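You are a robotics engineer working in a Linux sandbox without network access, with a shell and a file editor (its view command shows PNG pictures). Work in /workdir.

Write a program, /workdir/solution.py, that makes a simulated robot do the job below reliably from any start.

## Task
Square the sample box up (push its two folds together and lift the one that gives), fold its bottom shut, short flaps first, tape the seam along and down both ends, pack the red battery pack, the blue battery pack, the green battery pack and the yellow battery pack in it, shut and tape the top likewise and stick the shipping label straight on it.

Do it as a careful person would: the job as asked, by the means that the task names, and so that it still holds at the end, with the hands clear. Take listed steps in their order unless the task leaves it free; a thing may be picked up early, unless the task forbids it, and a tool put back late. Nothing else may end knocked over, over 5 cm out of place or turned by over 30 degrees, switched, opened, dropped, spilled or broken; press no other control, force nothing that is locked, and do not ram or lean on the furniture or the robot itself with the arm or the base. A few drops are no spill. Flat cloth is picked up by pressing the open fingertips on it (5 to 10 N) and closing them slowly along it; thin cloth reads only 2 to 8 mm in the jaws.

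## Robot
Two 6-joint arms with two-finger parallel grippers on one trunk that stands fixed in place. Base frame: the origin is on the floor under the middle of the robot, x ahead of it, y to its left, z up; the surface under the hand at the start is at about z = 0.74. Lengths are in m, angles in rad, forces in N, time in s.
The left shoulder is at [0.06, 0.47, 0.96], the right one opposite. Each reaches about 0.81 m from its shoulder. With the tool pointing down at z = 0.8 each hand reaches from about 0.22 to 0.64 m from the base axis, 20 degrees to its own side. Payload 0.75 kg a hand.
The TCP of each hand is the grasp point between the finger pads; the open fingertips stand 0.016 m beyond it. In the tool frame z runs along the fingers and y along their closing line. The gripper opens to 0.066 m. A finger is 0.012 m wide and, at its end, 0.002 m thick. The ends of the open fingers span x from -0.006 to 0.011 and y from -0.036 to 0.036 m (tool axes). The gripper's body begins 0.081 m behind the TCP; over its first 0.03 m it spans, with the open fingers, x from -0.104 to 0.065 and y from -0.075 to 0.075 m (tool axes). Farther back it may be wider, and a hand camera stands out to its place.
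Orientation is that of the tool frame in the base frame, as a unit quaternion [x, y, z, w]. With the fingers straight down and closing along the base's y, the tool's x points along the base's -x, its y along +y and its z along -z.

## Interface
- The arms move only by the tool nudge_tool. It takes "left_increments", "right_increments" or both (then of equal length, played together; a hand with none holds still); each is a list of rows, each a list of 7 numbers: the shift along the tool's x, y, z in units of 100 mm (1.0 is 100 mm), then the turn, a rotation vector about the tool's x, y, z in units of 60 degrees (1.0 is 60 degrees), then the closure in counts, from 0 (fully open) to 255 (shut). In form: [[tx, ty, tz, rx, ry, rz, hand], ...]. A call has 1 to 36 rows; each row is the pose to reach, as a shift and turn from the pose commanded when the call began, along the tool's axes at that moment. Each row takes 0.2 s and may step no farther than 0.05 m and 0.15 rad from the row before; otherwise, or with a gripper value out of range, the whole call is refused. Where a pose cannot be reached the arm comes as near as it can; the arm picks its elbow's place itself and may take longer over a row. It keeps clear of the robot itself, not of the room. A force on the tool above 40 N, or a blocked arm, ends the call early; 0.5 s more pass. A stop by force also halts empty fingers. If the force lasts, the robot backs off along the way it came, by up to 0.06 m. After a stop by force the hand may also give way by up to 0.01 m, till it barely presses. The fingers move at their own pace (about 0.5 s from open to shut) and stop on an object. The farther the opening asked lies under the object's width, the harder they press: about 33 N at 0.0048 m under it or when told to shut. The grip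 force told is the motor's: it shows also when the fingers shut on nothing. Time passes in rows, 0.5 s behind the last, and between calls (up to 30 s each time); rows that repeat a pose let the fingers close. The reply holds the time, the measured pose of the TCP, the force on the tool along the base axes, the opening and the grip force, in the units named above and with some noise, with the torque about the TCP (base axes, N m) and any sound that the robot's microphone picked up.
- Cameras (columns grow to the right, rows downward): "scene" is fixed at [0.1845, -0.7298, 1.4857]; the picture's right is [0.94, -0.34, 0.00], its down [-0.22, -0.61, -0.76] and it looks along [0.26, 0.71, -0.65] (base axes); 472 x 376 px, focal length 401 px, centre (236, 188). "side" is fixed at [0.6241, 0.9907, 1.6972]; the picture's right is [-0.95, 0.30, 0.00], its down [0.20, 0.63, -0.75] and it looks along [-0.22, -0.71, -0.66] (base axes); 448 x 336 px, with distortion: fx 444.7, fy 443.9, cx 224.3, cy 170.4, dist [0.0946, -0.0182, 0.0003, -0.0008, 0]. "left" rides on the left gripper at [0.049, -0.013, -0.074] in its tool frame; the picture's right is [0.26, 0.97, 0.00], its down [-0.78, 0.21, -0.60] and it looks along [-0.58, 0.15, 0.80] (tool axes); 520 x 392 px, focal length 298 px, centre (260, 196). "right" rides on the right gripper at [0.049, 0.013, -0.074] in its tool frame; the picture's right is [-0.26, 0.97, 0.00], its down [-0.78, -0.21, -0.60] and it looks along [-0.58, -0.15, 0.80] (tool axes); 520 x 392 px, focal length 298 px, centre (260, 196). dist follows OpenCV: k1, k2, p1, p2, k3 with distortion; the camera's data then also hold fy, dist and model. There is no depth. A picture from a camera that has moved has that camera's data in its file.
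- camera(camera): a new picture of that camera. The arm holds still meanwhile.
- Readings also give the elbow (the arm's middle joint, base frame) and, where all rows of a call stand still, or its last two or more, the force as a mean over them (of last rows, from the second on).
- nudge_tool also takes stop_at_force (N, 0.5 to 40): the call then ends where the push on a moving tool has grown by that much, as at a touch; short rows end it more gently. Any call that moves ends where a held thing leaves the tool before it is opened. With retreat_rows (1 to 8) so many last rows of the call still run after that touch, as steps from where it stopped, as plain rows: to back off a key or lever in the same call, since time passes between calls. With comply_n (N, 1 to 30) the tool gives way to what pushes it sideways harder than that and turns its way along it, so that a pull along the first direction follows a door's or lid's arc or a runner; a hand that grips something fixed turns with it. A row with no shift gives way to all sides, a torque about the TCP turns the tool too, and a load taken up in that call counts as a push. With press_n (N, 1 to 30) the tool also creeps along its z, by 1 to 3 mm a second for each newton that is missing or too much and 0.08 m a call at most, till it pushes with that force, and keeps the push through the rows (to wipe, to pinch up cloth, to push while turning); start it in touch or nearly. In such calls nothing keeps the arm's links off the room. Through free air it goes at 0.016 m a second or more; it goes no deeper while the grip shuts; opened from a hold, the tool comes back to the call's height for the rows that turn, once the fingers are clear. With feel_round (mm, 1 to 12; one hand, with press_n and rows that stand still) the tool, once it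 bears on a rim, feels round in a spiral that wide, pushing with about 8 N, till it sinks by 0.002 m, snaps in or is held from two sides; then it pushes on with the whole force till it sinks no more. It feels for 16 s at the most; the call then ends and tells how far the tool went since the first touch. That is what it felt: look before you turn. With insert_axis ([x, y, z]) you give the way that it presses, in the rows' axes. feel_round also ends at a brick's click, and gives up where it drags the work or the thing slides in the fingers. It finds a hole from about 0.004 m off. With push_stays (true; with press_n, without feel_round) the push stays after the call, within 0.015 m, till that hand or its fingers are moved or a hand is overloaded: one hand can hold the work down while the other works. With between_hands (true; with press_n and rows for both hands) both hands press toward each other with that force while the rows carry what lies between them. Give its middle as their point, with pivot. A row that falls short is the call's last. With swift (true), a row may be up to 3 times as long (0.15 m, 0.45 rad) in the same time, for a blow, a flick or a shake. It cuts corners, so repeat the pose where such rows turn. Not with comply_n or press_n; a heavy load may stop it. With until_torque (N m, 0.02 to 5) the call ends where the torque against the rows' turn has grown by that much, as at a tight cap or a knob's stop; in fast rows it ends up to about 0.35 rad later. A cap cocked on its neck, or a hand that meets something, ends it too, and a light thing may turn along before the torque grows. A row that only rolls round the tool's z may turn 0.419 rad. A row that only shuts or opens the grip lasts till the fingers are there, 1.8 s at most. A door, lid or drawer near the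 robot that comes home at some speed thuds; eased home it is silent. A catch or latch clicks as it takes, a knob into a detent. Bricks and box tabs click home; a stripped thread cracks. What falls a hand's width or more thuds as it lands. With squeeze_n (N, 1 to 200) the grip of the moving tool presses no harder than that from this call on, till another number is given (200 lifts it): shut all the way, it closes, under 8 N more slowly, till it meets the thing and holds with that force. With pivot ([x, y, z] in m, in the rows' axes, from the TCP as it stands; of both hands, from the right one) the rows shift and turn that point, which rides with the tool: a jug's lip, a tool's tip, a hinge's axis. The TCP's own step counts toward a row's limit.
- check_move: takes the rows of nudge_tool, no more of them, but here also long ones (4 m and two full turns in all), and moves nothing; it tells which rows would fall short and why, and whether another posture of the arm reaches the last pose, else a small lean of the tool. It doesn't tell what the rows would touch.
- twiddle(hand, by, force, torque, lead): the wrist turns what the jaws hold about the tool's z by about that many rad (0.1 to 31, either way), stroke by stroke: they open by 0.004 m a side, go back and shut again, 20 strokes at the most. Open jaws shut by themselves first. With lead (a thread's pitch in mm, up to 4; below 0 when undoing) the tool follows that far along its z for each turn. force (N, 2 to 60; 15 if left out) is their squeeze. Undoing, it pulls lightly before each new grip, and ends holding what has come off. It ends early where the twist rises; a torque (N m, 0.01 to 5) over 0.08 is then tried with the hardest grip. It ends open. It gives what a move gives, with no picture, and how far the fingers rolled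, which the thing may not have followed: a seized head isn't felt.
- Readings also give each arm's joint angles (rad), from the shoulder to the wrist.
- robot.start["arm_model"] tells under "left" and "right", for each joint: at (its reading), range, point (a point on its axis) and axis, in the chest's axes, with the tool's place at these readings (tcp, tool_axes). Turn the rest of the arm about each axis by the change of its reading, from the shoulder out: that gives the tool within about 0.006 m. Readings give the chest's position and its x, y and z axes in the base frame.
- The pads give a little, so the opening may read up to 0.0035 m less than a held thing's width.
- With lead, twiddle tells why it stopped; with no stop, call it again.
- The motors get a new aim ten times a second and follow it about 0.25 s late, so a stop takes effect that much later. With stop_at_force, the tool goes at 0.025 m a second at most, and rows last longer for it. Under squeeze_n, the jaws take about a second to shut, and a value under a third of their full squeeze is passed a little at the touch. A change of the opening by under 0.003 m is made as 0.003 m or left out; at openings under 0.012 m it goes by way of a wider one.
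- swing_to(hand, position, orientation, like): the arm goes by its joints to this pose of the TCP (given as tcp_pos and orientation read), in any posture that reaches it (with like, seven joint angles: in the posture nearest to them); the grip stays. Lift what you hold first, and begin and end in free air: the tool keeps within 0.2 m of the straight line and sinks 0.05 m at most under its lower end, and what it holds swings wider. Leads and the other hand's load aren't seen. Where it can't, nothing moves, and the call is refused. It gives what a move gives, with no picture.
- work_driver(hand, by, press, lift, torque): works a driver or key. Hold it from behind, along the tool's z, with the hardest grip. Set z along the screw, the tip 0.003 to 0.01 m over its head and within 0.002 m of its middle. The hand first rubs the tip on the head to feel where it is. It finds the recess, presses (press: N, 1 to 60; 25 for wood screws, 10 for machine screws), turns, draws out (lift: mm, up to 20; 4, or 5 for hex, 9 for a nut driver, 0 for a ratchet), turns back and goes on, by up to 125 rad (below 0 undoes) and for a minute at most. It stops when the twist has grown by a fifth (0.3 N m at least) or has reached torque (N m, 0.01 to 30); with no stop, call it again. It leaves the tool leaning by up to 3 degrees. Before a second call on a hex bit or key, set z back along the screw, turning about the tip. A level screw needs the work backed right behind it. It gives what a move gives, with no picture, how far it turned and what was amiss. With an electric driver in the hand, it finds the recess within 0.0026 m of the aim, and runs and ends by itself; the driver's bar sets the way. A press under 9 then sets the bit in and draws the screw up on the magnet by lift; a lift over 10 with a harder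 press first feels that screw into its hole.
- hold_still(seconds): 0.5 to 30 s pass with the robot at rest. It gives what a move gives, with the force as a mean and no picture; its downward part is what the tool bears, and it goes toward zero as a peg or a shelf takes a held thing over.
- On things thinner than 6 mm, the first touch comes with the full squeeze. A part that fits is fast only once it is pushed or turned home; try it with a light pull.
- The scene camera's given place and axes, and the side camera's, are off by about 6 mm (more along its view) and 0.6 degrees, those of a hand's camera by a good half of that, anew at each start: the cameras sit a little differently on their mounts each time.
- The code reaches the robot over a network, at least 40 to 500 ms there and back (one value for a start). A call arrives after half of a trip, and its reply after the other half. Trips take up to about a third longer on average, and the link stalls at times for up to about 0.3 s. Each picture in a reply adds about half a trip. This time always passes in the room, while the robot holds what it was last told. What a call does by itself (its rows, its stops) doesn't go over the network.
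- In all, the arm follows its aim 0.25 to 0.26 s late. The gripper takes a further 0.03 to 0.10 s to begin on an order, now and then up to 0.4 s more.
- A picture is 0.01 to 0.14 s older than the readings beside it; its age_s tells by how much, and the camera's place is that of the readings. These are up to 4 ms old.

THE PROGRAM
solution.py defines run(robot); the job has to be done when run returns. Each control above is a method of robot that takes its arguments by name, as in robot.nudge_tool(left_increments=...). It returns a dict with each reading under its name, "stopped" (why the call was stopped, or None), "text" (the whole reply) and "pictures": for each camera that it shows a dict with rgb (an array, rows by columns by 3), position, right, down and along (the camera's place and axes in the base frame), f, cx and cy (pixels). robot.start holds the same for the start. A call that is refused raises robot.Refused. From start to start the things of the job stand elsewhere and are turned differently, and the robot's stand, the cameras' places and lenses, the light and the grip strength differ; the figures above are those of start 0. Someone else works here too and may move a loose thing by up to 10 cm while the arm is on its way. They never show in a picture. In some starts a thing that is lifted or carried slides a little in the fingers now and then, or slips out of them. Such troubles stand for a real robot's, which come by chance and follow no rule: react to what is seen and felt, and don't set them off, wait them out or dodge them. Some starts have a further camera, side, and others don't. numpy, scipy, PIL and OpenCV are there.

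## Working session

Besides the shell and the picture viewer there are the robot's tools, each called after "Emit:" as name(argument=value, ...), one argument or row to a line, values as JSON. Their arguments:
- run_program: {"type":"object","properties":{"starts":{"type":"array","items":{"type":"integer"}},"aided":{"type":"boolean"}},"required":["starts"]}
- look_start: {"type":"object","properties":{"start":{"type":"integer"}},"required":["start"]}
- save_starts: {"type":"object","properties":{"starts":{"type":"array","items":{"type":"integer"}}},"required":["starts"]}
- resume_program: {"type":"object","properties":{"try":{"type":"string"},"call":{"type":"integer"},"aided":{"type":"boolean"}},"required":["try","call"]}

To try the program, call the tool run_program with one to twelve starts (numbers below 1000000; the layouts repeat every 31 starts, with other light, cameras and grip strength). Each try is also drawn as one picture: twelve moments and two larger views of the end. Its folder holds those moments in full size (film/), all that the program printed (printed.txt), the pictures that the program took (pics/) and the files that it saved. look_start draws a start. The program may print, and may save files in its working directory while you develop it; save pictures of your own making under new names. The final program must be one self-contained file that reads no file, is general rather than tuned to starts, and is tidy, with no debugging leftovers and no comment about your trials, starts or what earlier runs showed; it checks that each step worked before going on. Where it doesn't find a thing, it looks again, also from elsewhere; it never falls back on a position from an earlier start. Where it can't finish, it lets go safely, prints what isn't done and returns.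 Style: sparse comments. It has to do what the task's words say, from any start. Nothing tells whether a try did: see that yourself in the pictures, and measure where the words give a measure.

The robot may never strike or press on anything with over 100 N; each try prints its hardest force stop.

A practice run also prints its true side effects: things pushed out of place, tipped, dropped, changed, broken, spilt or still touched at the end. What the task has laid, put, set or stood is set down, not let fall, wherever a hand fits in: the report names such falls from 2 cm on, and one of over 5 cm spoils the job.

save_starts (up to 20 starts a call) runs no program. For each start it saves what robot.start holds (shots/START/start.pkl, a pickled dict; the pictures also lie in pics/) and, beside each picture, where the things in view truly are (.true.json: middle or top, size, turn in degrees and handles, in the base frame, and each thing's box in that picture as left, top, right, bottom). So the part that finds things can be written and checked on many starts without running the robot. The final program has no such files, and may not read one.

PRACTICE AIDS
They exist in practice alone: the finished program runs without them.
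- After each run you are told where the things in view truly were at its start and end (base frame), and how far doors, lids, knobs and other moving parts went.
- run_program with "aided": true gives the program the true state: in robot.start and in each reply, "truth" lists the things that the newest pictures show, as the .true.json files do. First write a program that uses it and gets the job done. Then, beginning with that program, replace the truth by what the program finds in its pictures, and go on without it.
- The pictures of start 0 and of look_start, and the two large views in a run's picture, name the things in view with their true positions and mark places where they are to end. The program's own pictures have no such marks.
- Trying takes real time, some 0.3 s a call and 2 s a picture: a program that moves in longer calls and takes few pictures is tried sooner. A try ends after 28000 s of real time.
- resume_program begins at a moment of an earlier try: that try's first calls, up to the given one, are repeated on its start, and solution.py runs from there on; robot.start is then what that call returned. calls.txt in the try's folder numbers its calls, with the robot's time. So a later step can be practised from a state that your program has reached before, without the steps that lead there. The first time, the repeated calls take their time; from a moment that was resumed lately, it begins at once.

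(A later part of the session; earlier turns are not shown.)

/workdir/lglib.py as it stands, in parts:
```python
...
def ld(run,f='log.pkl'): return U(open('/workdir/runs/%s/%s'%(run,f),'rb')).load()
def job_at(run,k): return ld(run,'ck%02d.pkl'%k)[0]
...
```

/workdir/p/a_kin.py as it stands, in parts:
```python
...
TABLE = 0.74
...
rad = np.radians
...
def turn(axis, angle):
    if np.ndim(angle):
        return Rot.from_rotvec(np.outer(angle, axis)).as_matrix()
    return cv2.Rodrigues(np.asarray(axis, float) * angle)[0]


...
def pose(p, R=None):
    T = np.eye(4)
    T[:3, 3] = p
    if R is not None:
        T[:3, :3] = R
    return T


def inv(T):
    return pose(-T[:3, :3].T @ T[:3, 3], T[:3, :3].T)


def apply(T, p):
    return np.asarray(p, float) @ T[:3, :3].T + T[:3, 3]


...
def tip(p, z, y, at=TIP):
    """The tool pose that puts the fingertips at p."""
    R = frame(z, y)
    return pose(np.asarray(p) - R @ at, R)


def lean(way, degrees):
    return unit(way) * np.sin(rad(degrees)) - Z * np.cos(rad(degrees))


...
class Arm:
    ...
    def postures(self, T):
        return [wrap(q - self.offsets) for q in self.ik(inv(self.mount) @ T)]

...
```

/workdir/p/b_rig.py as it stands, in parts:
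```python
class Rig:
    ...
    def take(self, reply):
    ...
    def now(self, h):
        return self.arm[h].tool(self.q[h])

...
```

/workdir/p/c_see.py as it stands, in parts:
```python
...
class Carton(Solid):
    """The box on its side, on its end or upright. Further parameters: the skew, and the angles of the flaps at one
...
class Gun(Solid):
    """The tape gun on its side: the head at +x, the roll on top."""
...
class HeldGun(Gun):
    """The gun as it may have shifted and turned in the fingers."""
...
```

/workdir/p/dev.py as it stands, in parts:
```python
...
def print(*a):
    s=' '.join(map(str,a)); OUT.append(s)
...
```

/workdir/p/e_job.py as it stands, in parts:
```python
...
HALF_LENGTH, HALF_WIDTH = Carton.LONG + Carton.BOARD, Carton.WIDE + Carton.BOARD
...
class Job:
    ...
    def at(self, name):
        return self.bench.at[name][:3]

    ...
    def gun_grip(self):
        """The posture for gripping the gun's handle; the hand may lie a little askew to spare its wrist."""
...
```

View /workdir/v/a.png

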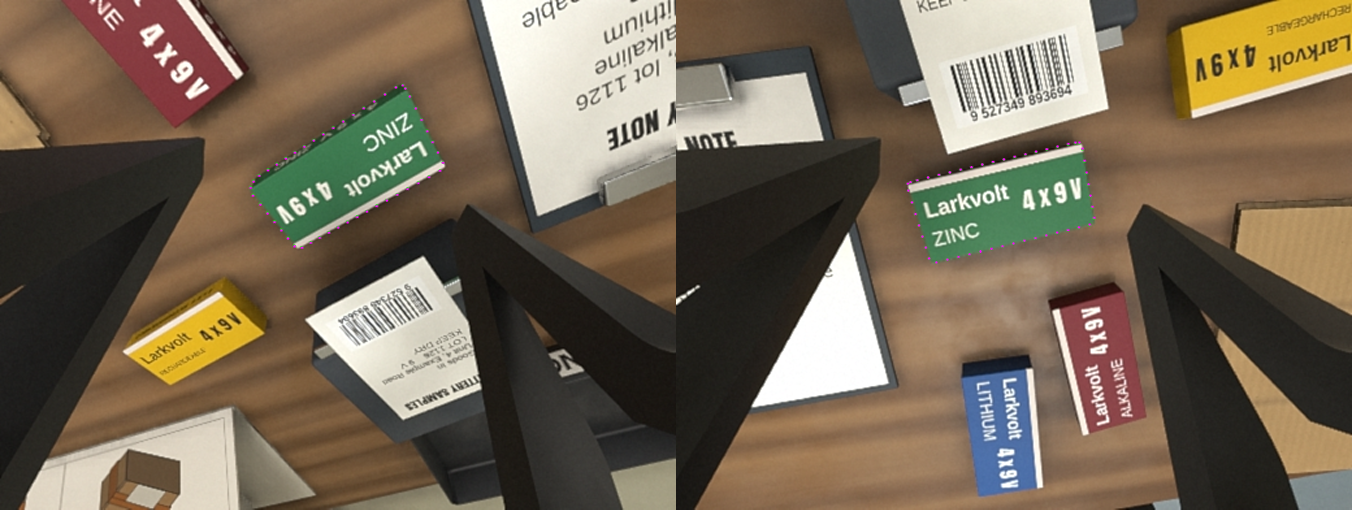

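```bash
cd /workdir && cat runs/051_start0/printed.txt | tail -12 | cut -c1-400; cat > e.py <<'E'
exec(open('lglib.py').read())
for run,a,b in (('051_start0',410,468),('051_start11',395,454),('051_start11',555,569),('051_start12',448,457),('051_start12',350,412)):
    L,F=ld(run); print(run)
    print(' '.join('%d:%.1f/%.0f'%(e['n'],e['reply']['right_width']*1000,e['reply']['right_grasp_force']) for e in L if a<=e['n']<=b and e['call']!='camera'))
E
python3 e.py; for s in 0 1 3 5 6 7 9 10 11 12; do grep -c . runs/051_start$s/calls.txt; done | tr '\n' ' '
```

```text
['== 9 tape the bottom [317] t=794']
trouble: stopped in row 23 (right hand): the held thing left the tool; the commanded pose is now the measured one
trouble: the right hand cannot reach [0.51 0.04 1.12]
trouble: the right hand cannot reach [0.51 0.03 1.12]
FAILED Trouble('four attempts have failed') [('attempt', 1158)]
051_start0
410:65.8/0 411:65.8/0 412:65.8/0 413:65.8/0 415:50.9/0 416:50.9/1 417:50.9/0 418:51.1/0 419:21.8/34 420:21.8/33 421:21.8/33 422:21.8/33 423:21.8/33 426:21.8/34 427:21.8/32 428:21.8/33 429:21.8/33 430:21.8/33 431:21.8/33 432:21.8/34 433:21.8/33 434:21.8/33 435:21.8/33 436:21.8/33 437:22.8/34 438:22.8/33 439:22.8/33 440:21.8/33 441:21.8/33 442:21.8/33 443:21.8/33 444:21.8/33 445:21.8/34 446:21.8/33 447:21.8/33 448:21.8/33 449:21.8/33 450:21.8/33 451:21.8/32 452:21.8/33 453:21.8/33 454:21.8/34 455:21.8/33 456:21.8/34 457:21.8/33 458:21.8/33 459:21.8/32 460:21.8/33 461:21.8/33 462:22.1/33 463:22.3/33 464:22.3/33 465:22.3/33 466:22.3/33 467:0.0/26 468:0.0/26
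051_start11
395:65.9/0 396:65.9/0 397:65.9/0 398:65.9/0 400:50.8/0 401:50.8/0 402:50.8/0 403:50.8/0 404:21.9/33 405:21.9/32 406:21.9/33 407:21.9/33 408:21.9/33 411:21.9/33 412:21.9/32 413:21.9/33 414:21.9/33 415:21.9/33 416:21.9/34 417:21.9/33 418:21.9/33 419:21.9/33 420:21.9/33 421:21.9/33 422:22.4/33 423:22.7/34 424:22.7/33 425:21.9/33 426:21.9/32 427:21.9/33 428:21.9/33 429:21.9/32 430:21.9/33 431:21.9/33 432:21.9/33 433:21.9/33 434:21.9/33 435:21.9/33 436:21.9/33 437:21.9/33 438:21.9/33 439:21.9/33 440:21.9/33 441:21.9/33 442:21.9/33 443:21.9/34 444:21.9/34 445:21.9/33 446:21.9/33 447:22.7/33 448:22.7/33 449:22.7/33 450:22.1/33 451:22.1/33 452:21.9/33 453:0.0/24 454:0.0/25
051_start11
556:65.9/0 557:65.9/0 558:65.9/0 559:65.9/0 560:65.9/0 561:65.9/0 563:50.8/0 564:50.8/0 565:21.9/33 566:21.9/33 567:21.9/33 568:0.0/26 569:0.0/26
051_start12
448:65.8/0 450:50.8/0 451:50.8/0 452:50.8/0 453:50.8/0 454:21.9/33 455:21.8/33 456:0.0/26 457:0.0/26
051_start12
351:66.0/0 352:66.0/0 353:66.0/0 354:66.0/0 355:66.0/0 356:66.0/0 358:50.0/0 359:50.0/0 360:50.0/0 361:50.0/0 362:21.8/33 363:21.8/34 364:21.8/33 365:21.8/33 366:21.8/33 369:21.8/32 370:21.8/33 371:21.8/33 372:21.8/33 373:21.8/33 374:21.8/33 375:21.8/34 376:21.8/33 377:21.8/33 378:21.8/33 379:21.8/33 380:21.8/33 381:22.6/33 382:22.8/33 383:22.8/33 384:21.8/34 385:21.8/33 386:21.8/33 387:21.8/33 388:21.8/34 389:21.8/33 390:21.8/33 391:21.8/33 392:21.8/33 393:21.8/33 394:21.8/33 395:21.8/33 396:21.8/33 397:21.8/33 398:21.8/33 399:22.1/33 400:22.3/33 401:22.3/33 402:22.3/33 403:21.8/33 404:21.8/33 405:21.8/33 406:22.6/33 407:23.0/33 408:23.0/34 409:23.0/32 410:23.0/33 411:21.8/33 412:21.8/33
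634 282 149 521 671 654 543 163 576 633 
```

```bash
cd /workdir && cat > e.py <<'E'
exec(open('lglib.py').read())
for run,a,b in (('051_start0',419,470),('051_start11',404,456),('051_start11',563,572),('051_start12',453,459),('051_start9',288,300)):
    L,F=ld(run); print(run); job,_,gauge,_=ld(run,'ck09.pkl'); rig=job.rig
    for e in L:
        if a<=e['n']<=b:
            t=[t for t in e['reply'].get('truth') or [] if t['name']=='red tape gun']
            if t and e['call']!='camera':
                rig.take(e['reply']); T=inv(rig.now('right'))@gauge; t=t[0]
                print(e['n'],e['where'][-4] if len(e['where'])>3 else e['where'],'t=%.0f'%e['reply']['time'],'centre',(apply(T,t['centre'])*1000).round(),'handle',(apply(T,t['handles'][0])*1000).round(),'world',np.round(t['centre'],3),t.get('yaw'),'toolz',rig.now('right')[2,:3].round(2))
E
python3 e.py | cut -c1-200
```

```text
051_start0
419 take_gun:1763 t=1055 centre [ 39. -18.   8.] handle [-44.  -0. -34.] world [ 0.445 -0.449  0.769] 13.0 toolz [ 0.46  0.   -0.89]
420 take_gun:1767 t=1058 centre [ 39. -18.   8.] handle [-44.  -0. -34.] world [ 0.443 -0.447  0.81 ] 13.0 toolz [ 0.53  0.02 -0.85]
421 take_gun:1768 t=1060 centre [ 39. -18.   9.] handle [-44.   0. -34.] world [ 0.438 -0.444  0.915] 14.0 toolz [ 0.73  0.09 -0.68]
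422 go:416 t=1068 centre [ 39. -18.  10.] handle [-44.   1. -34.] world [ 0.492 -0.177  1.138] 4.0 toolz [-0.81 -0.44 -0.38]
423 <lambda>:2068 t=1070 centre [ 39. -18.  10.] handle [-44.   1. -33.] world [ 0.492 -0.177  1.138] 4.0 toolz [-0.81 -0.44 -0.38]
426 go:416 t=1076 centre [ 39. -17.  10.] handle [-44.  -0. -33.] world [ 0.492 -0.176  1.139] 4.0 toolz [-0.81 -0.45 -0.38]
427 tape:1832 t=1077 centre [ 39. -17.  10.] handle [-44.  -0. -33.] world [ 0.492 -0.176  1.139] 4.0 toolz [-0.81 -0.45 -0.38]
428 tape:1832 t=1078 centre [ 38. -18.  10.] handle [-44.  -0. -33.] world [ 0.492 -0.176  1.14 ] 4.0 toolz [-0.81 -0.45 -0.38]
429 tape:1832 t=1080 centre [ 38. -18.  10.] handle [-44.  -0. -34.] world [ 0.492 -0.176  1.14 ] 4.0 toolz [-0.81 -0.45 -0.38]
430 tape:1834 t=1082 centre [ 39. -17.  10.] handle [-45.  -0. -33.] world [ 0.492 -0.176  1.14 ] 4.0 toolz [-0.81 -0.45 -0.38]
431 tape:1836 t=1084 centre [ 39. -17.  10.] handle [-45.   1. -33.] world [ 0.492 -0.176  1.14 ] 4.0 toolz [-0.81 -0.45 -0.38]
432 run:1811 t=1088 centre [ 39. -17.  10.] handle [-44.   0. -33.] world [ 0.531 -0.035  1.096] 6.0 toolz [-0.89 -0.14 -0.44]
433 run:1813 t=1089 centre [ 39. -17.  10.] handle [-44.   1. -33.] world [ 0.529 -0.037  1.094] 1.0 toolz [-0.88 -0.13 -0.45]
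434 run:1813 t=1090 centre [ 39. -17.  10.] handle [-45.   1. -33.] world [ 0.528 -0.036  1.093] -1.0 toolz [-0.88 -0.13 -0.46]
435 run:1811 t=1093 centre [ 39. -17.  11.] handle [-44.   1. -34.] world [ 0.528 -0.034  1.029] -3.0 toolz [-0.88 -0.13 -0.46]
436 run:1813 t=1094 centre [ 39. -17.  10.] handle [-44.   0. -33.] world [ 0.526 -0.035  1.021] -6.0 toolz [-0.88 -0.12 -0.47]
437 run:1811 t=1096 centre [ 38. -19.   9.] handle [-43.   5. -32.] world [ 0.521 -0.036  1.014] -8.0 toolz [-0.88 -0.08 -0.47]
438 run:1811 t=1098 centre [ 39. -20.   9.] handle [-43.   5. -33.] world [ 0.515 -0.034  1.032] -6.0 toolz [-0.87 -0.1  -0.47]
439 run:1811 t=1100 centre [ 38. -20.   9.] handle [-43.   6. -33.] world [ 0.513 -0.032  1.055] -1.0 toolz [-0.88 -0.12 -0.46]
440 run:1811 t=1103 centre [ 40. -17.  12.] handle [-41.   1. -33.] world [ 0.511 -0.028  1.082] 10.0 toolz [-0.87 -0.18 -0.45]
441 run:1813 t=1104 centre [ 41. -17.  12.] handle [-41.   1. -33.] world [ 0.514 -0.032  1.084] 10.0 toolz [-0.88 -0.15 -0.45]
442 run:1813 t=1106 centre [ 40. -17.  12.] handle [-42.   1. -33.] world [ 0.52  -0.035  1.072] 7.0 toolz [-0.88 -0.13 -0.46]
443 run:1811 t=1108 centre [ 40. -17.  12.] handle [-42.   0. -33.] world [ 0.519 -0.042  1.06 ] 2.0 toolz [-0.87 -0.13 -0.47]
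444 run:1813 t=1109 centre [ 40. -17.  12.] handle [-41.   1. -34.] world [ 0.501 -0.031  1.067] 9.0 toolz [-0.88 -0.11 -0.47]
445 run:1813 t=1110 centre [ 40. -17.  12.] handle [-42.   0. -34.] world [ 0.497 -0.028  1.067] 8.0 toolz [-0.88 -0.11 -0.47]
446 run:1811 t=1112 centre [ 40. -17.  11.] handle [-42.   1. -33.] world [ 0.496 -0.03   1.067] 8.0 toolz [-0.88 -0.11 -0.47]
447 run:1811 t=1114 centre [ 40. -17.  12.] handle [-42.   1. -34.] world [ 0.478 -0.037  1.067] 6.0 toolz [-0.88 -0.11 -0.47]
448 run:1811 t=1116 centre [ 40. -16.  12.] handle [-42.   1. -33.] world [ 0.448 -0.034  1.067] 8.0 toolz [-0.88 -0.12 -0.46]
449 tape:1847 t=1120 centre [ 40. -18.  12.] handle [-42.   1. -34.] world [ 0.448 -0.033  1.067] 8.0 toolz [-0.88 -0.11 -0.46]
450 tape:1850 t=1124 centre [ 41. -17.  11.] handle [-42.   0. -33.] world [ 0.445 -0.032  1.067] 8.0 toolz [-0.88 -0.11 -0.46]
451 tape:1851 t=1126 centre [ 41. -17.  11.] handle [-42.   0. -33.] world [ 0.445 -0.032  1.067] 8.0 toolz [-0.88 -0.11 -0.46]
452 tape:1852 t=1127 centre [ 41. -17.  11.] handle [-42.   0. -33.] world [ 0.445 -0.032  1.067] 8.0 toolz [-0.88 -0.11 -0.46]
453 tape:1853 t=1130 centre [ 40. -17.  11.] handle [-42.  -0. -33.] world [ 0.444 -0.032  1.067] 8.0 toolz [-0.88 -0.11 -0.46]
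454 run:1811 t=1134 centre [ 41. -17.  11.] handle [-41.  -0. -33.] world [ 0.364 -0.034  1.066] 1.0 toolz [-0.73 -0.56 -0.39]
455 run:1811 t=1139 centre [ 41. -18.  11.] handle [-42.   0. -33.] world [ 0.275 -0.033  1.036] 1.0 toolz [-0.46 -0.85 -0.23]
456 run:1811 t=1141 centre [ 41. -18.  11.] handle [-42.  -0. -34.] world [ 0.236 -0.034  1.035] 1.0 toolz [-0.45 -0.86 -0.24]
457 run:1811 t=1144 centre [ 40. -18.  11.] handle [-42.   0. -33.] world [ 0.201 -0.034  1.038] 1.0 toolz [-0.48 -0.84 -0.25]
458 run:1811 t=1146 centre [ 41. -18.  11.] handle [-42.  -0. -33.] world [ 0.164 -0.034  1.041] 0.0 toolz [-0.53 -0.8  -0.28]
459 run:1811 t=1150 centre [ 41. -17.  11.] handle [-42.  -1. -33.] world [ 0.152 -0.033  1.021] 0.0 toolz [-0.49 -0.83 -0.27]
460 run:1813 t=1151 centre [ 40. -17.  11.] handle [-42.  -1. -34.] world [ 0.152 -0.034  1.018] -1.0 toolz [-0.5  -0.82 -0.28]
461 run:1813 t=1152 centre [ 41. -18.  11.] handle [-42.  -1. -33.] world [ 0.152 -0.035  1.017] -1.0 toolz [-0.51 -0.81 -0.28]
462 run:1811 t=1155 centre [ 42. -17.  12.] handle [-42.  -2. -33.] world [ 0.157 -0.035  1.019] -1.0 toolz [-0.5  -0.82 -0.28]
463 run:1811 t=1157 centre [ 42. -16.  11.] handle [-42.  -3. -32.] world [ 0.161 -0.037  1.01 ] -1.0 toolz [-0.52 -0.81 -0.26]
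464 run:1811 t=1159 centre [ 42. -16.  11.] handle [-42.  -3. -32.] world [ 0.163 -0.036  0.985] -2.0 toolz [-0.52 -0.81 -0.27]
465 tape:1860 t=1163 centre [ 42. -16.  10.] handle [-42.  -3. -32.] world [ 0.143 -0.033  1.118] 2.0 toolz [-0.54 -0.8  -0.25]
466 tape:1861 t=1167 centre [ 42. -16.  11.] handle [-42.  -3. -32.] world [ 0.143 -0.032  1.12 ] 2.0 toolz [-0.55 -0.8  -0.25]
467 go:416 t=1173 centre [-133.   77.  203.] handle [-183.   58.  124.] world [ 0.545 -0.239  0.769] -9.0 toolz [ 0.8  -0.45 -0.4 ]
468 lift:1177 t=1175 centre [-134.   78.  202.] handle [-184.   59.  123.] world [ 0.545 -0.239  0.769] -9.0 toolz [ 0.8  -0.45 -0.4 ]
470 go:416 t=1182 centre [-262.  144.  208.] handle [-292.  114.  123.] world [ 0.545 -0.239  0.769] -9.0 toolz [ 0.87 -0.47 -0.14]
051_start11
404 take_gun:1763 t=883 centre [ 42. -17.  10.] handle [-42.  -1. -33.] world [ 0.441 -0.527  0.769] -6.0 toolz [ 0.45 -0.01 -0.89]
405 take_gun:1767 t=884 centre [ 41. -18.  10.] handle [-41.  -0. -33.] world [ 0.438 -0.522  0.811] -5.0 toolz [ 0.53 -0.   -0.85]
406 take_gun:1768 t=886 centre [ 41. -18.  11.] handle [-42.  -0. -33.] world [ 0.434 -0.521  0.917] -5.0 toolz [ 0.73  0.03 -0.68]
407 go:416 t=894 centre [ 39. -18.  11.] handle [-43.  -1. -32.] world [ 0.487 -0.182  1.139] 3.0 toolz [-0.81 -0.44 -0.39]
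408 <lambda>:2068 t=895 centre [ 39. -18.  10.] handle [-44.  -1. -33.] world [ 0.487 -0.182  1.139] 3.0 toolz [-0.81 -0.44 -0.39]
411 go:416 t=900 centre [ 40. -18.  11.] handle [-43.  -1. -33.] world [ 0.488 -0.182  1.139] 3.0 toolz [-0.81 -0.44 -0.39]
412 tape:1832 t=901 centre [ 40. -18.  11.] handle [-44.  -1. -33.] world [ 0.488 -0.182  1.139] 3.0 toolz [-0.81 -0.44 -0.39]
413 tape:1832 t=902 centre [ 40. -18.  11.] handle [-44.  -1. -33.] world [ 0.488 -0.182  1.139] 3.0 toolz [-0.81 -0.44 -0.39]
414 tape:1834 t=904 centre [ 39. -18.  10.] handle [-44.  -1. -33.] world [ 0.488 -0.182  1.14 ] 3.0 toolz [-0.81 -0.44 -0.39]
415 tape:1836 t=906 centre [ 38. -17.  11.] handle [-44.  -1. -33.] world [ 0.487 -0.181  1.14 ] 3.0 toolz [-0.81 -0.44 -0.39]
416 run:1811 t=909 centre [ 39. -17.  11.] handle [-44.  -0. -33.] world [ 0.525 -0.043  1.108] 5.0 toolz [-0.88 -0.16 -0.44]
417 run:1813 t=910 centre [ 39. -16.  11.] handle [-44.  -0. -33.] world [ 0.523 -0.043  1.099] 4.0 toolz [-0.88 -0.15 -0.45]
418 run:1813 t=910 centre [ 39. -17.  10.] handle [-44.   0. -32.] world [ 0.524 -0.045  1.094] -1.0 toolz [-0.88 -0.14 -0.46]
419 run:1811 t=913 centre [ 38. -18.  10.] handle [-44.  -0. -33.] world [ 0.525 -0.046  1.018] -8.0 toolz [-0.87 -0.13 -0.47]
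420 run:1813 t=914 centre [ 38. -17.  10.] handle [-44.  -0. -33.] world [ 0.524 -0.045  1.017] -6.0 toolz [-0.87 -0.12 -0.47]
421 run:1813 t=915 centre [ 39. -17.  10.] handle [-44.   0. -33.] world [ 0.524 -0.045  1.016] -7.0 toolz [-0.87 -0.12 -0.47]
422 run:1811 t=916 centre [ 38. -19.  11.] handle [-44.   4. -32.] world [ 0.519 -0.045  1.014] -8.0 toolz [-0.87 -0.09 -0.48]
423 run:1811 t=918 centre [ 38. -21.  10.] handle [-43.   5. -32.] world [ 0.513 -0.043  1.034] -4.0 toolz [-0.88 -0.11 -0.47]
424 run:1811 t=920 centre [ 38. -20.  10.] handle [-43.   5. -32.] world [ 0.51  -0.042  1.051] -3.0 toolz [-0.88 -0.12 -0.47]
425 run:1811 t=922 centre [ 40. -17.  12.] handle [-41.   1. -33.] world [ 0.51  -0.039  1.077] 9.0 toolz [-0.87 -0.19 -0.45]
426 run:1813 t=923 centre [ 40. -17.  12.] handle [-42.   1. -33.] world [ 0.513 -0.045  1.089] 12.0 toolz [-0.88 -0.17 -0.45]
427 run:1813 t=924 centre [ 40. -16.  11.] handle [-41.   1. -34.] world [ 0.515 -0.044  1.076] 10.0 toolz [-0.88 -0.14 -0.46]
428 run:1811 t=926 centre [ 40. -17.  12.] handle [-42.   1. -33.] world [ 0.514 -0.049  1.062] 4.0 toolz [-0.87 -0.14 -0.47]
429 run:1813 t=926 centre [ 40. -17.  13.] handle [-42.   1. -33.] world [ 0.496 -0.039  1.067] 9.0 toolz [-0.88 -0.13 -0.47]
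430 run:1813 t=927 centre [ 40. -17.  12.] handle [-41.   1. -34.] world [ 0.493 -0.038  1.067] 10.0 toolz [-0.88 -0.12 -0.47]
431 run:1811 t=929 centre [ 40. -17.  13.] handle [-42.   1. -34.] world [ 0.494 -0.038  1.067] 9.0 toolz [-0.88 -0.12 -0.47]
432 run:1811 t=930 centre [ 41. -17.  12.] handle [-41.   0. -34.] world [ 0.476 -0.045  1.067] 7.0 toolz [-0.87 -0.12 -0.47]
433 run:1811 t=932 centre [ 41. -17.  12.] handle [-41.   0. -34.] world [ 0.445 -0.044  1.067] 8.0 toolz [-0.88 -0.13 -0.47]
434 tape:1847 t=935 centre [ 41. -17.  12.] handle [-41.   0. -34.] world [ 0.444 -0.043  1.067] 9.0 toolz [-0.88 -0.13 -0.46]
435 tape:1850 t=940 centre [ 41. -17.  12.] handle [-41.  -0. -33.] world [ 0.443 -0.043  1.067] 9.0 toolz [-0.88 -0.13 -0.47]
436 tape:1851 t=941 centre [ 41. -17.  12.] handle [-41.  -0. -33.] world [ 0.443 -0.043  1.067] 9.0 toolz [-0.88 -0.13 -0.46]
437 tape:1852 t=942 centre [ 41. -17.  12.] handle [-41.  -0. -33.] world [ 0.443 -0.043  1.067] 9.0 toolz [-0.88 -0.13 -0.46]
438 tape:1853 t=944 centre [ 41. -17.  12.] handle [-41.   1. -34.] world [ 0.442 -0.043  1.067] 9.0 toolz [-0.88 -0.13 -0.46]
439 run:1811 t=948 centre [ 41. -18.  11.] handle [-41.   0. -33.] world [ 0.363 -0.043  1.066] 0.0 toolz [-0.73 -0.56 -0.38]
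440 run:1811 t=952 centre [ 43. -19.  10.] handle [-40.  -1. -32.] world [ 0.276 -0.044  1.034] -1.0 toolz [-0.45 -0.86 -0.24]
441 run:1811 t=954 centre [ 43. -19.  11.] handle [-39.   0. -33.] world [ 0.236 -0.043  1.032] -1.0 toolz [-0.44 -0.86 -0.24]
442 run:1811 t=956 centre [ 43. -20.  11.] handle [-39.   1. -33.] world [ 0.2   -0.043  1.036] 0.0 toolz [-0.47 -0.85 -0.25]
443 run:1811 t=958 centre [ 42. -20.  11.] handle [-39.   1. -33.] world [ 0.168 -0.044  1.041] -1.0 toolz [-0.51 -0.82 -0.27]
444 run:1811 t=962 centre [ 43. -18.  12.] handle [-40.  -0. -33.] world [ 0.149 -0.041  1.02 ] 0.0 toolz [-0.49 -0.83 -0.27]
445 run:1813 t=962 centre [ 43. -18.  11.] handle [-39.  -1. -33.] world [ 0.149 -0.042  1.018] -1.0 toolz [-0.5  -0.82 -0.27]
446 run:1813 t=963 centre [ 43. -18.  11.] handle [-39.  -1. -33.] world [ 0.149 -0.042  1.018] -1.0 toolz [-0.5  -0.82 -0.27]
447 run:1811 t=965 centre [ 45. -15.  10.] handle [-40.  -5. -33.] world [ 0.157 -0.046  1.019] -3.0 toolz [-0.48 -0.83 -0.27]
448 run:1811 t=966 centre [ 45. -15.  11.] handle [-40.  -6. -32.] world [ 0.162 -0.045  1.008] -2.0 toolz [-0.51 -0.82 -0.26]
449 run:1811 t=968 centre [ 45. -15.  11.] handle [-40.  -5. -31.] world [ 0.162 -0.044  0.983] -2.0 toolz [-0.51 -0.82 -0.27]
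450 tape:1860 t=972 centre [ 44. -16.  11.] handle [-40.  -3. -32.] world [ 0.144 -0.041  1.117] 1.0 toolz [-0.52 -0.82 -0.25]
451 tape:1861 t=975 centre [ 44. -17.  11.] handle [-39.  -3. -32.] world [ 0.143 -0.04   1.12 ] 1.0 toolz [-0.53 -0.82 -0.24]
452 go:416 t=982 centre [ 43. -17.  16.] handle [-35.  -1. -34.] world [ 0.434 -0.526  0.913] -6.0 toolz [ 0.72  0.03 -0.7 ]
453 return_gun:1791 t=984 centre [-36. -13.  80.] handle [-105.   16.   23.] world [ 0.43  -0.532  0.769] 2.0 toolz [ 0.65  0.02 -0.76]
454 lift:1177 t=986 centre [-38. -14.  80.] handle [-106.   15.   22.] world [ 0.43  -0.532  0.769] 2.0 toolz [ 0.65  0.02 -0.76]
455 lift:1177 t=988 centre [-129.  -20.  143.] handle [-179.   10.   69.] world [ 0.43  -0.532  0.769] 2.0 toolz [ 0.84  0.05 -0.54]
456 go:416 t=992 centre [-129.  -21.  143.] handle [-178.   10.   69.] world [ 0.43  -0.532  0.769] 2.0 toolz [ 0.84  0.05 -0.54]
051_start11
563 take_gun:1761 t=1239 centre [ 40. -16.  11.] handle [-43.   1. -32.] world [ 0.434 -0.532  0.769] 2.0 toolz [ 0.46  0.   -0.89]
564 take_gun:1762 t=1240 centre [ 41. -16.  10.] handle [-43.   1. -32.] world [ 0.434 -0.532  0.769] 2.0 toolz [ 0.45  0.   -0.89]
565 take_gun:1763 t=1241 centre [ 41. -17.  10.] handle [-43.  -0. -33.] world [ 0.435 -0.531  0.769] 2.0 toolz [ 0.45 -0.   -0.89]
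566 take_gun:1767 t=1243 centre [ 41. -18.  10.] handle [-43.  -0. -33.] world [ 0.432 -0.529  0.808] 2.0 toolz [ 0.52  0.03 -0.85]
567 take_gun:1768 t=1245 centre [ 40. -17.  12.] handle [-43.  -1. -32.] world [ 0.427 -0.527  0.91 ] 4.0 toolz [ 0.71  0.12 -0.7 ]
568 go:416 t=1246 centre [-80. 106. 117.] handle [-158.   97.   62.] world [ 0.477 -0.616  0.786] -9.0 toolz [ 0.79 -0.1  -0.6 ]
569 lift:1177 t=1249 centre [-80. 106. 116.] handle [-158.   97.   62.] world [ 0.477 -0.616  0.786] -9.0 toolz [ 0.79 -0.1  -0.6 ]
570 lift:1177 t=1251 centre [-193.  100.  163.] handle [-253.   90.   89.] world [ 0.477 -0.616  0.786] -9.0 toolz [ 0.93 -0.04 -0.36]
571 go:416 t=1252 centre [-193.  100.  163.] handle [-253.   90.   89.] world [ 0.477 -0.616  0.786] -9.0 toolz [ 0.93 -0.04 -0.36]
572 return_gun:1796 t=1254 centre [-188.   95.  167.] handle [-248.   85.   93.] world [ 0.477 -0.616  0.786] -9.0 toolz [ 0.93 -0.03 -0.38]
051_start12
453 take_gun:1762 t=986 centre [ 40. -18.  10.] handle [-43.  -1. -33.] world [ 0.418 -0.664  0.769] 6.0 toolz [ 0.45  0.   -0.89]
454 take_gun:1763 t=988 centre [ 40. -17.  10.] handle [-42.   1. -32.] world [ 0.418 -0.665  0.769] 7.0 toolz [ 0.45  0.   -0.89]
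455 take_gun:1767 t=990 centre [ 40. -16.  11.] handle [-43.   2. -33.] world [ 0.417 -0.661  0.808] 7.0 toolz [ 0.5   0.05 -0.87]
456 take_gun:1768 t=991 centre [-41. -18.  94.] handle [-117.    6.   43.] world [ 0.407 -0.681  0.769] 9.0 toolz [ 0.59  0.18 -0.79]
457 lift:1177 t=993 centre [-41. -17.  94.] handle [-117.    6.   43.] world [ 0.407 -0.681  0.769] 9.0 toolz [ 0.59  0.17 -0.79]
458 lift:1177 t=995 centre [-107.  -73.  165.] handle [-175.  -41.  108.] world [ 0.407 -0.681  0.769] 9.0 toolz [ 0.69  0.36 -0.63]
459 go:416 t=997 centre [-106.  -73.  166.] handle [-175.  -41.  108.] world [ 0.407 -0.681  0.769] 9.0 toolz [ 0.69  0.36 -0.63]
051_start9
288 take_gun:1762 t=700 centre [ 41. -16.   9.] handle [-42.   1. -33.] world [ 0.494 -0.496  0.769] 10.0 toolz [ 0.45  0.   -0.89]
289 take_gun:1763 t=701 centre [ 41. -18.   9.] handle [-42.  -0. -34.] world [ 0.495 -0.496  0.769] 9.0 toolz [ 0.45  0.   -0.89]
290 take_gun:1767 t=704 centre [ 39. -18.  20.] handle [-27.  -1. -46.] world [ 0.499 -0.493  0.8  ] 9.0 toolz [ 0.52  0.02 -0.85]
291 take_gun:1768 t=706 centre [ 38. -18.  23.] handle [-23.  -1. -46.] world [ 0.496 -0.491  0.905] 8.0 toolz [ 0.69  0.09 -0.72]
292 go:416 t=713 centre [ 35. -17.  25.] handle [-26.   1. -45.] world [ 0.502 -0.17   1.133] 42.0 toolz [-0.81 -0.44 -0.4 ]
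293 <lambda>:2068 t=714 centre [ 36. -17.  25.] handle [-26.   0. -45.] world [ 0.502 -0.17   1.134] 42.0 toolz [-0.81 -0.44 -0.4 ]
296 go:416 t=720 centre [ 35. -17.  26.] handle [-26.   1. -45.] world [ 0.502 -0.169  1.137] 42.0 toolz [-0.81 -0.44 -0.4 ]
297 tape:1832 t=721 centre [ 35. -18.  25.] handle [-27.   0. -45.] world [ 0.502 -0.169  1.138] 42.0 toolz [-0.81 -0.44 -0.4 ]
298 tape:1832 t=722 centre [ 35. -18.  25.] handle [-27.   1. -45.] world [ 0.502 -0.169  1.138] 42.0 toolz [-0.81 -0.44 -0.4 ]
299 tape:1832 t=723 centre [ 35. -17.  26.] handle [-26.   0. -45.] world [ 0.502 -0.169  1.138] 42.0 toolz [-0.81 -0.44 -0.4 ]
300 tape:1834 t=726 centre [ 35. -17.  25.] handle [-27.   0. -45.] world [ 0.501 -0.169  1.139] 42.0 toolz [-0.81 -0.44 -0.4 ]
```

```bash
cd /workdir && cat off.py | head -30; cat > e.py <<'E'
exec(open('lglib.py').read())
for s in (0,5,6,7,9,11,12):
    L,F=ld('051_start%d'%s); out=[]
    for f in F:
        if f['name']=='held':
            t=[np.degrees(np.arctan2(inv(H)[0,2],-inv(H)[2,2])) for H in (f['H'],f['H2'])]
            e=[e for e in L if e['n']==f['n']-2 or e['n']==f['n']-1][0]
            out.append('%.0f->%.1f (%.0fN) tcp%s'%(*t,e['reply']['right_grasp_force'],(inv(f['H2'])[:3,3]*1000).round()))
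    print(s,out)
job=job_at('051_start7',9); rig=job.rig; arm=rig.arm['right']
def scan(cx,cy,tilt):
    gun=inv(tip(HeldGun.PINCH,lean(X,tilt),-Y)); top=np.array([cx,cy,TABLE+Carton.FLAP+2*Carton.RIM+0.0018]); a,b=X,Y; W=HALF_LENGTH+0.012
    def roll(d,z,pitch):
        R=turn(b,rad(pitch))@np.column_stack([a,Z,-b]); return pose(top+a*d+Z*z-R@Gun.ROLLER,R)@inv(gun)
    print('station',cx,cy,'tilt',tilt)
    for d,z in ((0.14,0.07),(W,-0.036),(W,0.014),(0.055,0.012),(0.01,0.012),(-0.03,0.012),(-0.07,0.012),(-0.108,0.012),(-W,0.012),(-W,-0.045),(-W-0.012,0.085)):
        row=''
        for p in range(10,96,5):
            Q=[q for q in arm.postures(roll(d,z,p)) if q[4]<0]
            if not Q: row+='  -  '; continue
            q=Q[0]; m=np.minimum(q-arm.LOW,arm.HIGH-q); row+='%3.0f/%d'%(m.min()*100,m.argmin()+1) if m.min()<0.3 else '  ok '
        print('%6.3f %6.3f'%(d,z),row)
print('             ',''.join('%4d '%p for p in range(10,96,5)))
scan(0.362,-0.04,27); scan(0.362,-0.04,39)
E
python3 e.py
```

```text
import pickle,sys,glob,time,os
for f in sorted(glob.glob('/workdir/p/[a-h]_*.py')): exec(compile(open(f).read(),f,'exec'))
np.set_printoptions(suppress=True,linewidth=200,precision=4)
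def load(run): return pickle.load(open('/workdir/runs/%s/log.pkl'%run,'rb'))
def campose(p):
    u,_,vt=np.linalg.svd(np.column_stack([p['right'],p['down'],p['along']])); return pose(p['position'],u@vt)
def tcp(r,h): return pose(r[h+'_tcp_pos'],Rot.from_quat(r[h+'_orientation']).as_matrix())
def draw(view,pts,scale=1,col=(0,255,0),im=None):
    im=cv2.resize(view.rgb[...,::-1],None,fx=scale,fy=scale,interpolation=cv2.INTER_CUBIC) if im is None else im
    for u in (view.project(pts)+0.5)*scale-0.5:
        if np.abs(u).max()<5000: cv2.circle(im,tuple((u*16).astype(int)),10,col,-1,cv2.LINE_AA,4)
    return im
def grid(ims,cols,name='v/a.png'):
    h=max(i.shape[0] for i in ims); w=max(i.shape[1] for i in ims); ims=[np.pad(i,((0,h-i.shape[0]),(0,w-i.shape[1]),(0,0))) for i in ims]
    ims+=[ims[0]*0]*(-len(ims)%cols); cv2.imwrite('/workdir/'+name,np.vstack([np.hstack(ims[i:i+cols]) for i in range(0,len(ims),cols)]))
def survey(run):
    st,L=load(run); arms={h:Arm(h) for h in HANDS}
    for h in HANDS: arms[h].eye=inv(tcp(st,h))@campose(st['pictures'][h])
    shots=[(e['args']['camera'],e['q'][e['args']['camera']],View(e['reply']['pictures'][e['args']['camera']],None)) for e in L if e['call']=='camera' and e['args']['camera'] in HANDS][:22]
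    Q=[arms[h].nearest(arms[h].ik(campose(e['reply']['pictures'][h])@inv(arms[h].eye)),e['q'][h]) for e in L if e['call']=='camera' for h in [e['args']['camera']] if h in HANDS][:22]
    if os.environ.get('V'): print([np.abs(np.degrees(a-s[1])).max().round(2) for a,s in zip(Q,shots)],[e['reply']['pictures'][e['args']['camera']]['age_s'] for e in L if e['call']=='camera'][:8],L[4]['reply']['pictures'] if 0 else '')
    shots=[(h,q,v) for (h,_,v),q in zip(shots,Q)]
    T={}
    for e in L:
        if e['call']=='camera':
            for t in e['reply'].get('truth') or []: T[(t['name'],*np.round(t.get('centre',t.get('top')),2)[:2])]=t
    return arms,shots,list(T.values())
0 ['27->30.5 (33N) tcp[-39. -17.  19.]', '27->28.1 (33N) tcp[-40. -16.  19.]', '27->27.8 (33N) tcp[-38. -17.  20.]', '27->26.3 (33N) tcp[-38. -16.  21.]']
5 ['27->34.9 (21N) tcp[-36. -17.  18.]', '27->34.8 (22N) tcp[-37. -17.  17.]', '27->34.8 (22N) tcp[-37. -17.  17.]', '27->35.0 (22N) tcp[-37. -17.  17.]']
6 ['27->27.2 (33N) tcp[-40. -17.  19.]', '27->28.3 (33N) tcp[-37. -17.  20.]', '27->28.6 (33N) tcp[-39. -17.  20.]', '27->28.6 (33N) tcp[-38. -17.  19.]']
7 ['27->37.4 (26N) tcp[-38. -17.  18.]', '27->29.3 (26N) tcp[-39. -17.  20.]', '27->39.4 (26N) tcp[-37. -17.  17.]', '27->29.0 (26N) tcp[-39. -18.  21.]']
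9 ['27->37.7 (24N) tcp[-39. -17.  18.]', '27->39.7 (24N) tcp[-37. -17.  18.]', '27->36.3 (24N) tcp[-37. -17.  18.]', '27->34.9 (24N) tcp[-36. -17.  16.]']
11 ['27->29.9 (33N) tcp[-40. -17.  21.]', '27->28.1 (33N) tcp[-41. -17.  20.]', '27->27.3 (33N) tcp[-40. -17.  20.]']
12 ['27->27.8 (33N) tcp[-39. -17.  21.]', '27->28.6 (33N) tcp[-40. -17.  21.]', '27->28.8 (33N) tcp[-41. -17.  21.]']
                10   15   20   25   30   35   40   45   50   55   60   65   70   75   80   85   90   95 
station 0.362 -0.04 tilt 27
 0.140  0.070   ok   ok   ok   ok   ok   ok   ok   ok   ok   ok   ok   ok   ok   ok   ok  26/3  -    -  
 0.126 -0.036   ok   ok   ok   ok   ok   ok   ok   ok   ok   ok   ok   ok   ok   ok   ok   ok   ok   ok 
 0.126  0.014   ok   ok   ok   ok   ok   ok   ok   ok   ok   ok   ok   ok   ok   ok   ok   ok   ok  29/3
 0.055  0.012   ok   ok   ok   ok   ok   ok   ok   ok   ok   ok   ok   ok   ok   ok   ok   ok   ok   ok 
 0.010  0.012   ok   ok   ok   ok   ok   ok   ok   ok   ok   ok   ok   ok   ok   ok   ok   ok   ok   ok 
-0.030  0.012   ok   ok   ok   ok   ok   ok   ok   ok   ok   ok   ok   ok   ok   ok   ok   ok   ok   ok 
-0.070  0.012   ok   ok   ok   ok   ok   ok   ok   ok   ok   ok   ok   ok   ok   ok   ok   ok   ok   ok 
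-0.108  0.012   ok   ok   ok   ok   ok   ok   ok   ok   ok  22/6  ok   ok   ok   ok   ok   ok   ok   ok 
-0.126  0.012   ok   ok   ok   ok   ok   ok   ok   ok   ok   ok  -2/4  ok   ok   ok   ok   ok   ok   ok 
-0.126 -0.045   ok   ok   ok   ok   ok   ok   ok   ok   ok   ok   ok   ok   ok   ok   ok   ok   ok   ok 
-0.138  0.085   ok   ok   ok   ok   ok   ok   ok   ok  10/6  2/6 -2/4 14/4  ok   ok   ok   ok   ok   ok 
station 0.362 -0.04 tilt 39
 0.140  0.070   ok   ok   ok   ok   ok  27/4  ok   ok   ok   ok   ok   ok   ok   ok   7/3  -    -    -  
 0.126 -0.036   ok   ok   ok   ok   ok   ok   ok   ok   ok   ok   ok   ok   ok   ok   ok   ok   ok   9/3
 0.126  0.014   ok   ok   ok   ok   ok   ok   ok   ok   ok   ok   ok   ok   ok   ok   ok   ok   5/3  -  
 0.055  0.012   ok   ok   ok   ok   ok   ok   ok  -7/4 29/4  ok   ok   ok   ok   ok   ok   ok   ok   ok 
 0.010  0.012   ok   ok   ok   ok   ok   ok   ok  -8/6  0/4 17/4  ok   ok   ok   ok   ok   ok   ok   ok 
-0.030  0.012   ok   ok   ok   ok   ok   ok   ok  24/6  7/6 -3/4 15/4  ok   ok   ok   ok   ok   ok   ok 
-0.070  0.012   ok   ok   ok   ok   ok   ok   ok   ok   9/6 10/6 -6/4 14/4  ok   ok   ok   ok   ok   ok 
-0.108  0.012   ok   ok   ok   ok   ok   ok   ok   ok  29/6  2/6 10/6 -8/4 16/4  ok   ok   ok   ok   ok 
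-0.126  0.012   ok   ok   ok   ok   ok   ok   ok   ok   ok  13/6 -3/6  1/4  7/4 28/4  ok   ok   ok   ok 
-0.126 -0.045   ok   ok   ok   ok   ok   ok   ok   ok   ok   ok  20/6 11/6 14/4  ok   ok   ok   ok   ok 
-0.138  0.085   ok   ok   ok   ok   ok   ok   ok  19/6  5/6 -8/6  8/6  2/4 -1/4 16/4 30/4  ok   ok   ok 
```

```bash
cd /workdir && cat > e.py <<'E'
exec(open('lglib.py').read())
job=job_at('051_start7',9); rig=job.rig; arm=rig.arm['right']
def scan(cx,cy,tilt,yaw=0):
    gun=inv(tip(HeldGun.PINCH,lean(X,tilt),-Y)); top=np.array([cx,cy,TABLE+Carton.FLAP+2*Carton.RIM+0.0018]); a,b=turn(Z,rad(yaw))@X,turn(Z,rad(yaw))@Y; W=HALF_LENGTH+0.012
    def roll(d,z,pitch):
        R=turn(b,rad(pitch))@np.column_stack([a,Z,-b]); return pose(top+a*d+Z*z-R@Gun.ROLLER,R)@inv(gun)
    print('station',cx,cy,'tilt',tilt,'yaw',yaw)
    for d,z,p in ((0.14,0.07,80),(W,-0.036,82),(W,0.014,82),(0.055,0.012,82),(0.04,0.012,55),(0.025,0.012,42),(0.01,0.012,30),(-0.03,0.012,30),(-0.07,0.012,32),(-0.108,0.012,35),(-W,-0.045,35),(-W-0.012,0.085,35)):
        Q=[q for q in arm.postures(roll(d,z,p)) if q[4]<0]
        print('%6.3f %6.3f %d'%(d,z,p),Q[0].round(2) if Q else None, roll(d,z,p)[:3,3].round(3), (roll(d,z,p)[:3,3]-0.2*roll(d,z,p)[:3,2]).round(3))
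for t in (15,27,38,49): scan(0.362,-0.04,t)
print(job.gun_grip()[0], job.at('gun'))
E
python3 e.py
```

```text
station 0.362 -0.04 tilt 15 yaw 0
 0.140  0.070 80 [ 0.5   0.49  1.03 -1.85 -1.08  1.65] [ 0.504 -0.032  1.16 ] [ 0.495 -0.225  1.211]
 0.126 -0.036 82 [ 0.51  0.52  1.34 -1.65 -1.    1.3 ] [ 0.496 -0.032  1.054] [ 0.489 -0.225  1.106]
 0.126  0.014 82 [ 0.51  0.48  1.23 -1.74 -1.03  1.47] [ 0.496 -0.032  1.104] [ 0.489 -0.225  1.156]
 0.055  0.012 82 [ 0.59  0.27  1.56 -1.65 -0.93  1.34] [ 0.425 -0.032  1.102] [ 0.418 -0.225  1.154]
 0.040  0.012 55 [ 0.79  0.01  2.   -1.26 -0.65  0.52] [ 0.326 -0.032  1.086] [ 0.297 -0.225  1.128]
 0.025  0.012 42 [ 0.94 -0.05  2.19 -0.83 -0.59 -0.09] [ 0.276 -0.032  1.065] [ 0.238 -0.225  1.099]
 0.010  0.012 30 [ 1.09 -0.05  2.34 -0.39 -0.65 -0.69] [ 0.233 -0.032  1.039] [ 0.188 -0.225  1.064]
-0.030  0.012 30 [ 1.22 -0.1   2.39 -0.15 -0.63 -0.87] [ 0.193 -0.032  1.039] [ 0.148 -0.225  1.064]
-0.070  0.012 32 [ 1.36 -0.15  2.41  0.08 -0.59 -1.  ] [ 0.157 -0.032  1.043] [ 0.114 -0.225  1.071]
-0.108  0.012 35 [ 1.48 -0.18  2.41  0.3  -0.55 -1.13] [ 0.126 -0.032  1.05 ] [ 0.084 -0.225  1.08 ]
-0.126 -0.045 35 [ 1.55 -0.02  2.49  0.33 -0.8  -1.11] [ 0.109 -0.032  0.993] [ 0.066 -0.225  1.023]
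-0.138  0.085 35 [ 1.6  -0.33  2.27  0.9  -0.36 -1.72] [ 0.097 -0.032  1.123] [ 0.054 -0.225  1.153]
station 0.362 -0.04 tilt 27 yaw 0
 0.140  0.070 80 [ 0.54  0.53  0.82 -2.18 -1.16  1.94] [ 0.503 -0.03   1.163] [ 0.488 -0.209  1.253]
 0.126 -0.036 82 [ 0.54  0.49  1.23 -1.99 -0.97  1.61] [ 0.495 -0.03   1.057] [ 0.483 -0.209  1.147]
 0.126  0.014 82 [ 0.54  0.48  1.09 -2.08 -1.05  1.77] [ 0.495 -0.03   1.107] [ 0.483 -0.209  1.197]
 0.055  0.012 82 [ 0.63  0.26  1.44 -2.02 -0.91  1.69] [ 0.425 -0.03   1.105] [ 0.412 -0.209  1.195]
 0.040  0.012 55 [ 0.88 -0.04  1.94 -1.72 -0.4   1.  ] [ 0.325 -0.03   1.088] [ 0.273 -0.209  1.163]
 0.025  0.012 42 [ 1.06 -0.11  2.15 -0.67 -0.24 -0.18] [ 0.274 -0.03   1.067] [ 0.206 -0.209  1.128]
 0.010  0.012 30 [ 1.23 -0.1   2.3   0.25 -0.44 -1.21] [ 0.231 -0.03   1.04 ] [ 0.152 -0.209  1.085]
-0.030  0.012 30 [ 1.38 -0.13  2.34  0.56 -0.48 -1.47] [ 0.191 -0.03   1.04 ] [ 0.112 -0.209  1.085]
-0.070  0.012 32 [ 1.51 -0.16  2.34  0.84 -0.51 -1.66] [ 0.155 -0.03   1.045] [ 0.078 -0.209  1.093]
-0.108  0.012 35 [ 1.62 -0.19  2.32  1.08 -0.53 -1.82] [ 0.124 -0.03   1.052] [ 0.049 -0.209  1.104]
-0.126 -0.045 35 [ 1.68 -0.04  2.4   0.9  -0.71 -1.54] [ 0.106 -0.03   0.995] [ 0.032 -0.209  1.047]
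-0.138  0.085 35 [ 1.73 -0.29  2.15  1.64 -0.56 -2.4 ] [ 0.094 -0.03   1.125] [ 0.02  -0.209  1.177]
station 0.362 -0.04 tilt 38 yaw 0
 0.140  0.070 80 [ 0.58  0.67  0.46 -2.44 -1.38  2.21] [ 0.503 -0.028  1.166] [ 0.482 -0.186  1.287]
 0.126 -0.036 82 [ 0.59  0.52  1.08 -2.3  -1.04  1.89] [ 0.495 -0.028  1.059] [ 0.478 -0.186  1.181]
 0.126  0.014 82 [ 0.59  0.53  0.89 -2.37 -1.16  2.03] [ 0.495 -0.028  1.109] [ 0.478 -0.186  1.231]
 0.055  0.012 82 [ 0.68  0.29  1.28 -2.35 -1.    1.99] [ 0.424 -0.028  1.107] [ 0.407 -0.186  1.229]
 0.040  0.012 55 [ 0.97 -0.05  1.85 -2.62 -0.36  1.92] [ 0.323 -0.028  1.09 ] [ 0.253 -0.186  1.191]
 0.025  0.012 42 [ 1.17 -0.12  2.07  1.95 -0.15 -2.76] [ 0.272 -0.028  1.068] [ 0.181 -0.186  1.151]
 0.010  0.012 30 [ 1.36 -0.09  2.22  1.08 -0.45 -1.97] [ 0.229 -0.028  1.041] [ 0.122 -0.186  1.103]
-0.030  0.012 30 [ 1.49 -0.11  2.24  1.25 -0.56 -2.07] [ 0.189 -0.028  1.041] [ 0.082 -0.186  1.103]
-0.070  0.012 32 [ 1.61 -0.13  2.23  1.43 -0.63 -2.17] [ 0.153 -0.028  1.046] [ 0.049 -0.186  1.111]
-0.108  0.012 35 [ 1.71 -0.14  2.19  1.59 -0.69 -2.25] [ 0.122 -0.028  1.053] [ 0.021 -0.186  1.124]
-0.126 -0.045 35 [ 1.77 -0.02  2.28  1.38 -0.76 -1.94] [ 0.104 -0.028  0.996] [ 0.003 -0.186  1.067]
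-0.138  0.085 35 [ 1.81 -0.21  2.01  1.9  -0.81 -2.62] [ 0.092 -0.028  1.126] [-0.009 -0.186  1.197]
station 0.362 -0.04 tilt 49 yaw 0
 0.140  0.070 80 None [ 0.503 -0.026  1.167] [ 0.476 -0.157  1.316]
 0.126 -0.036 82 [ 0.64  0.58  0.87 -2.57 -1.2   2.13] [ 0.495 -0.026  1.061] [ 0.474 -0.157  1.211]
 0.126  0.014 82 [ 0.64  0.66  0.56 -2.6  -1.4   2.25] [ 0.495 -0.026  1.111] [ 0.474 -0.157  1.261]
 0.055  0.012 82 [ 0.73  0.36  1.08 -2.62 -1.17  2.23] [ 0.424 -0.026  1.109] [ 0.403 -0.157  1.259]
 0.040  0.012 55 [ 1.05 -0.01  1.73  3.08 -0.55  2.51] [ 0.322 -0.026  1.092] [ 0.236 -0.157  1.215]
 0.025  0.012 42 [ 1.26 -0.08  1.96  2.23 -0.45 -3.  ] [ 0.271 -0.026  1.07 ] [ 0.159 -0.157  1.171]
 0.010  0.012 30 [ 1.46 -0.05  2.11  1.59 -0.64 -2.41] [ 0.227 -0.026  1.042] [ 0.096 -0.157  1.118]
-0.030  0.012 30 [ 1.58 -0.05  2.12  1.65 -0.75 -2.41] [ 0.187 -0.026  1.042] [ 0.056 -0.157  1.118]
-0.070  0.012 32 [ 1.69 -0.06  2.09  1.76 -0.83 -2.44] [ 0.152 -0.026  1.047] [ 0.024 -0.157  1.127]
-0.108  0.012 35 [ 1.77 -0.07  2.05  1.87 -0.89 -2.48] [ 0.12  -0.026  1.054] [-0.003 -0.157  1.141]
-0.126 -0.045 35 [ 1.83  0.04  2.13  1.73 -0.91 -2.22] [ 0.103 -0.026  0.997] [-0.021 -0.157  1.084]
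-0.138  0.085 35 [ 1.86 -0.11  1.84  2.04 -1.06 -2.74] [ 0.091 -0.026  1.127] [-0.033 -0.157  1.214]
[-0.3575  0.4029  2.3283 -1.667  -0.3276 -2.0243] [ 0.4566 -0.5072  0.353 ]
```

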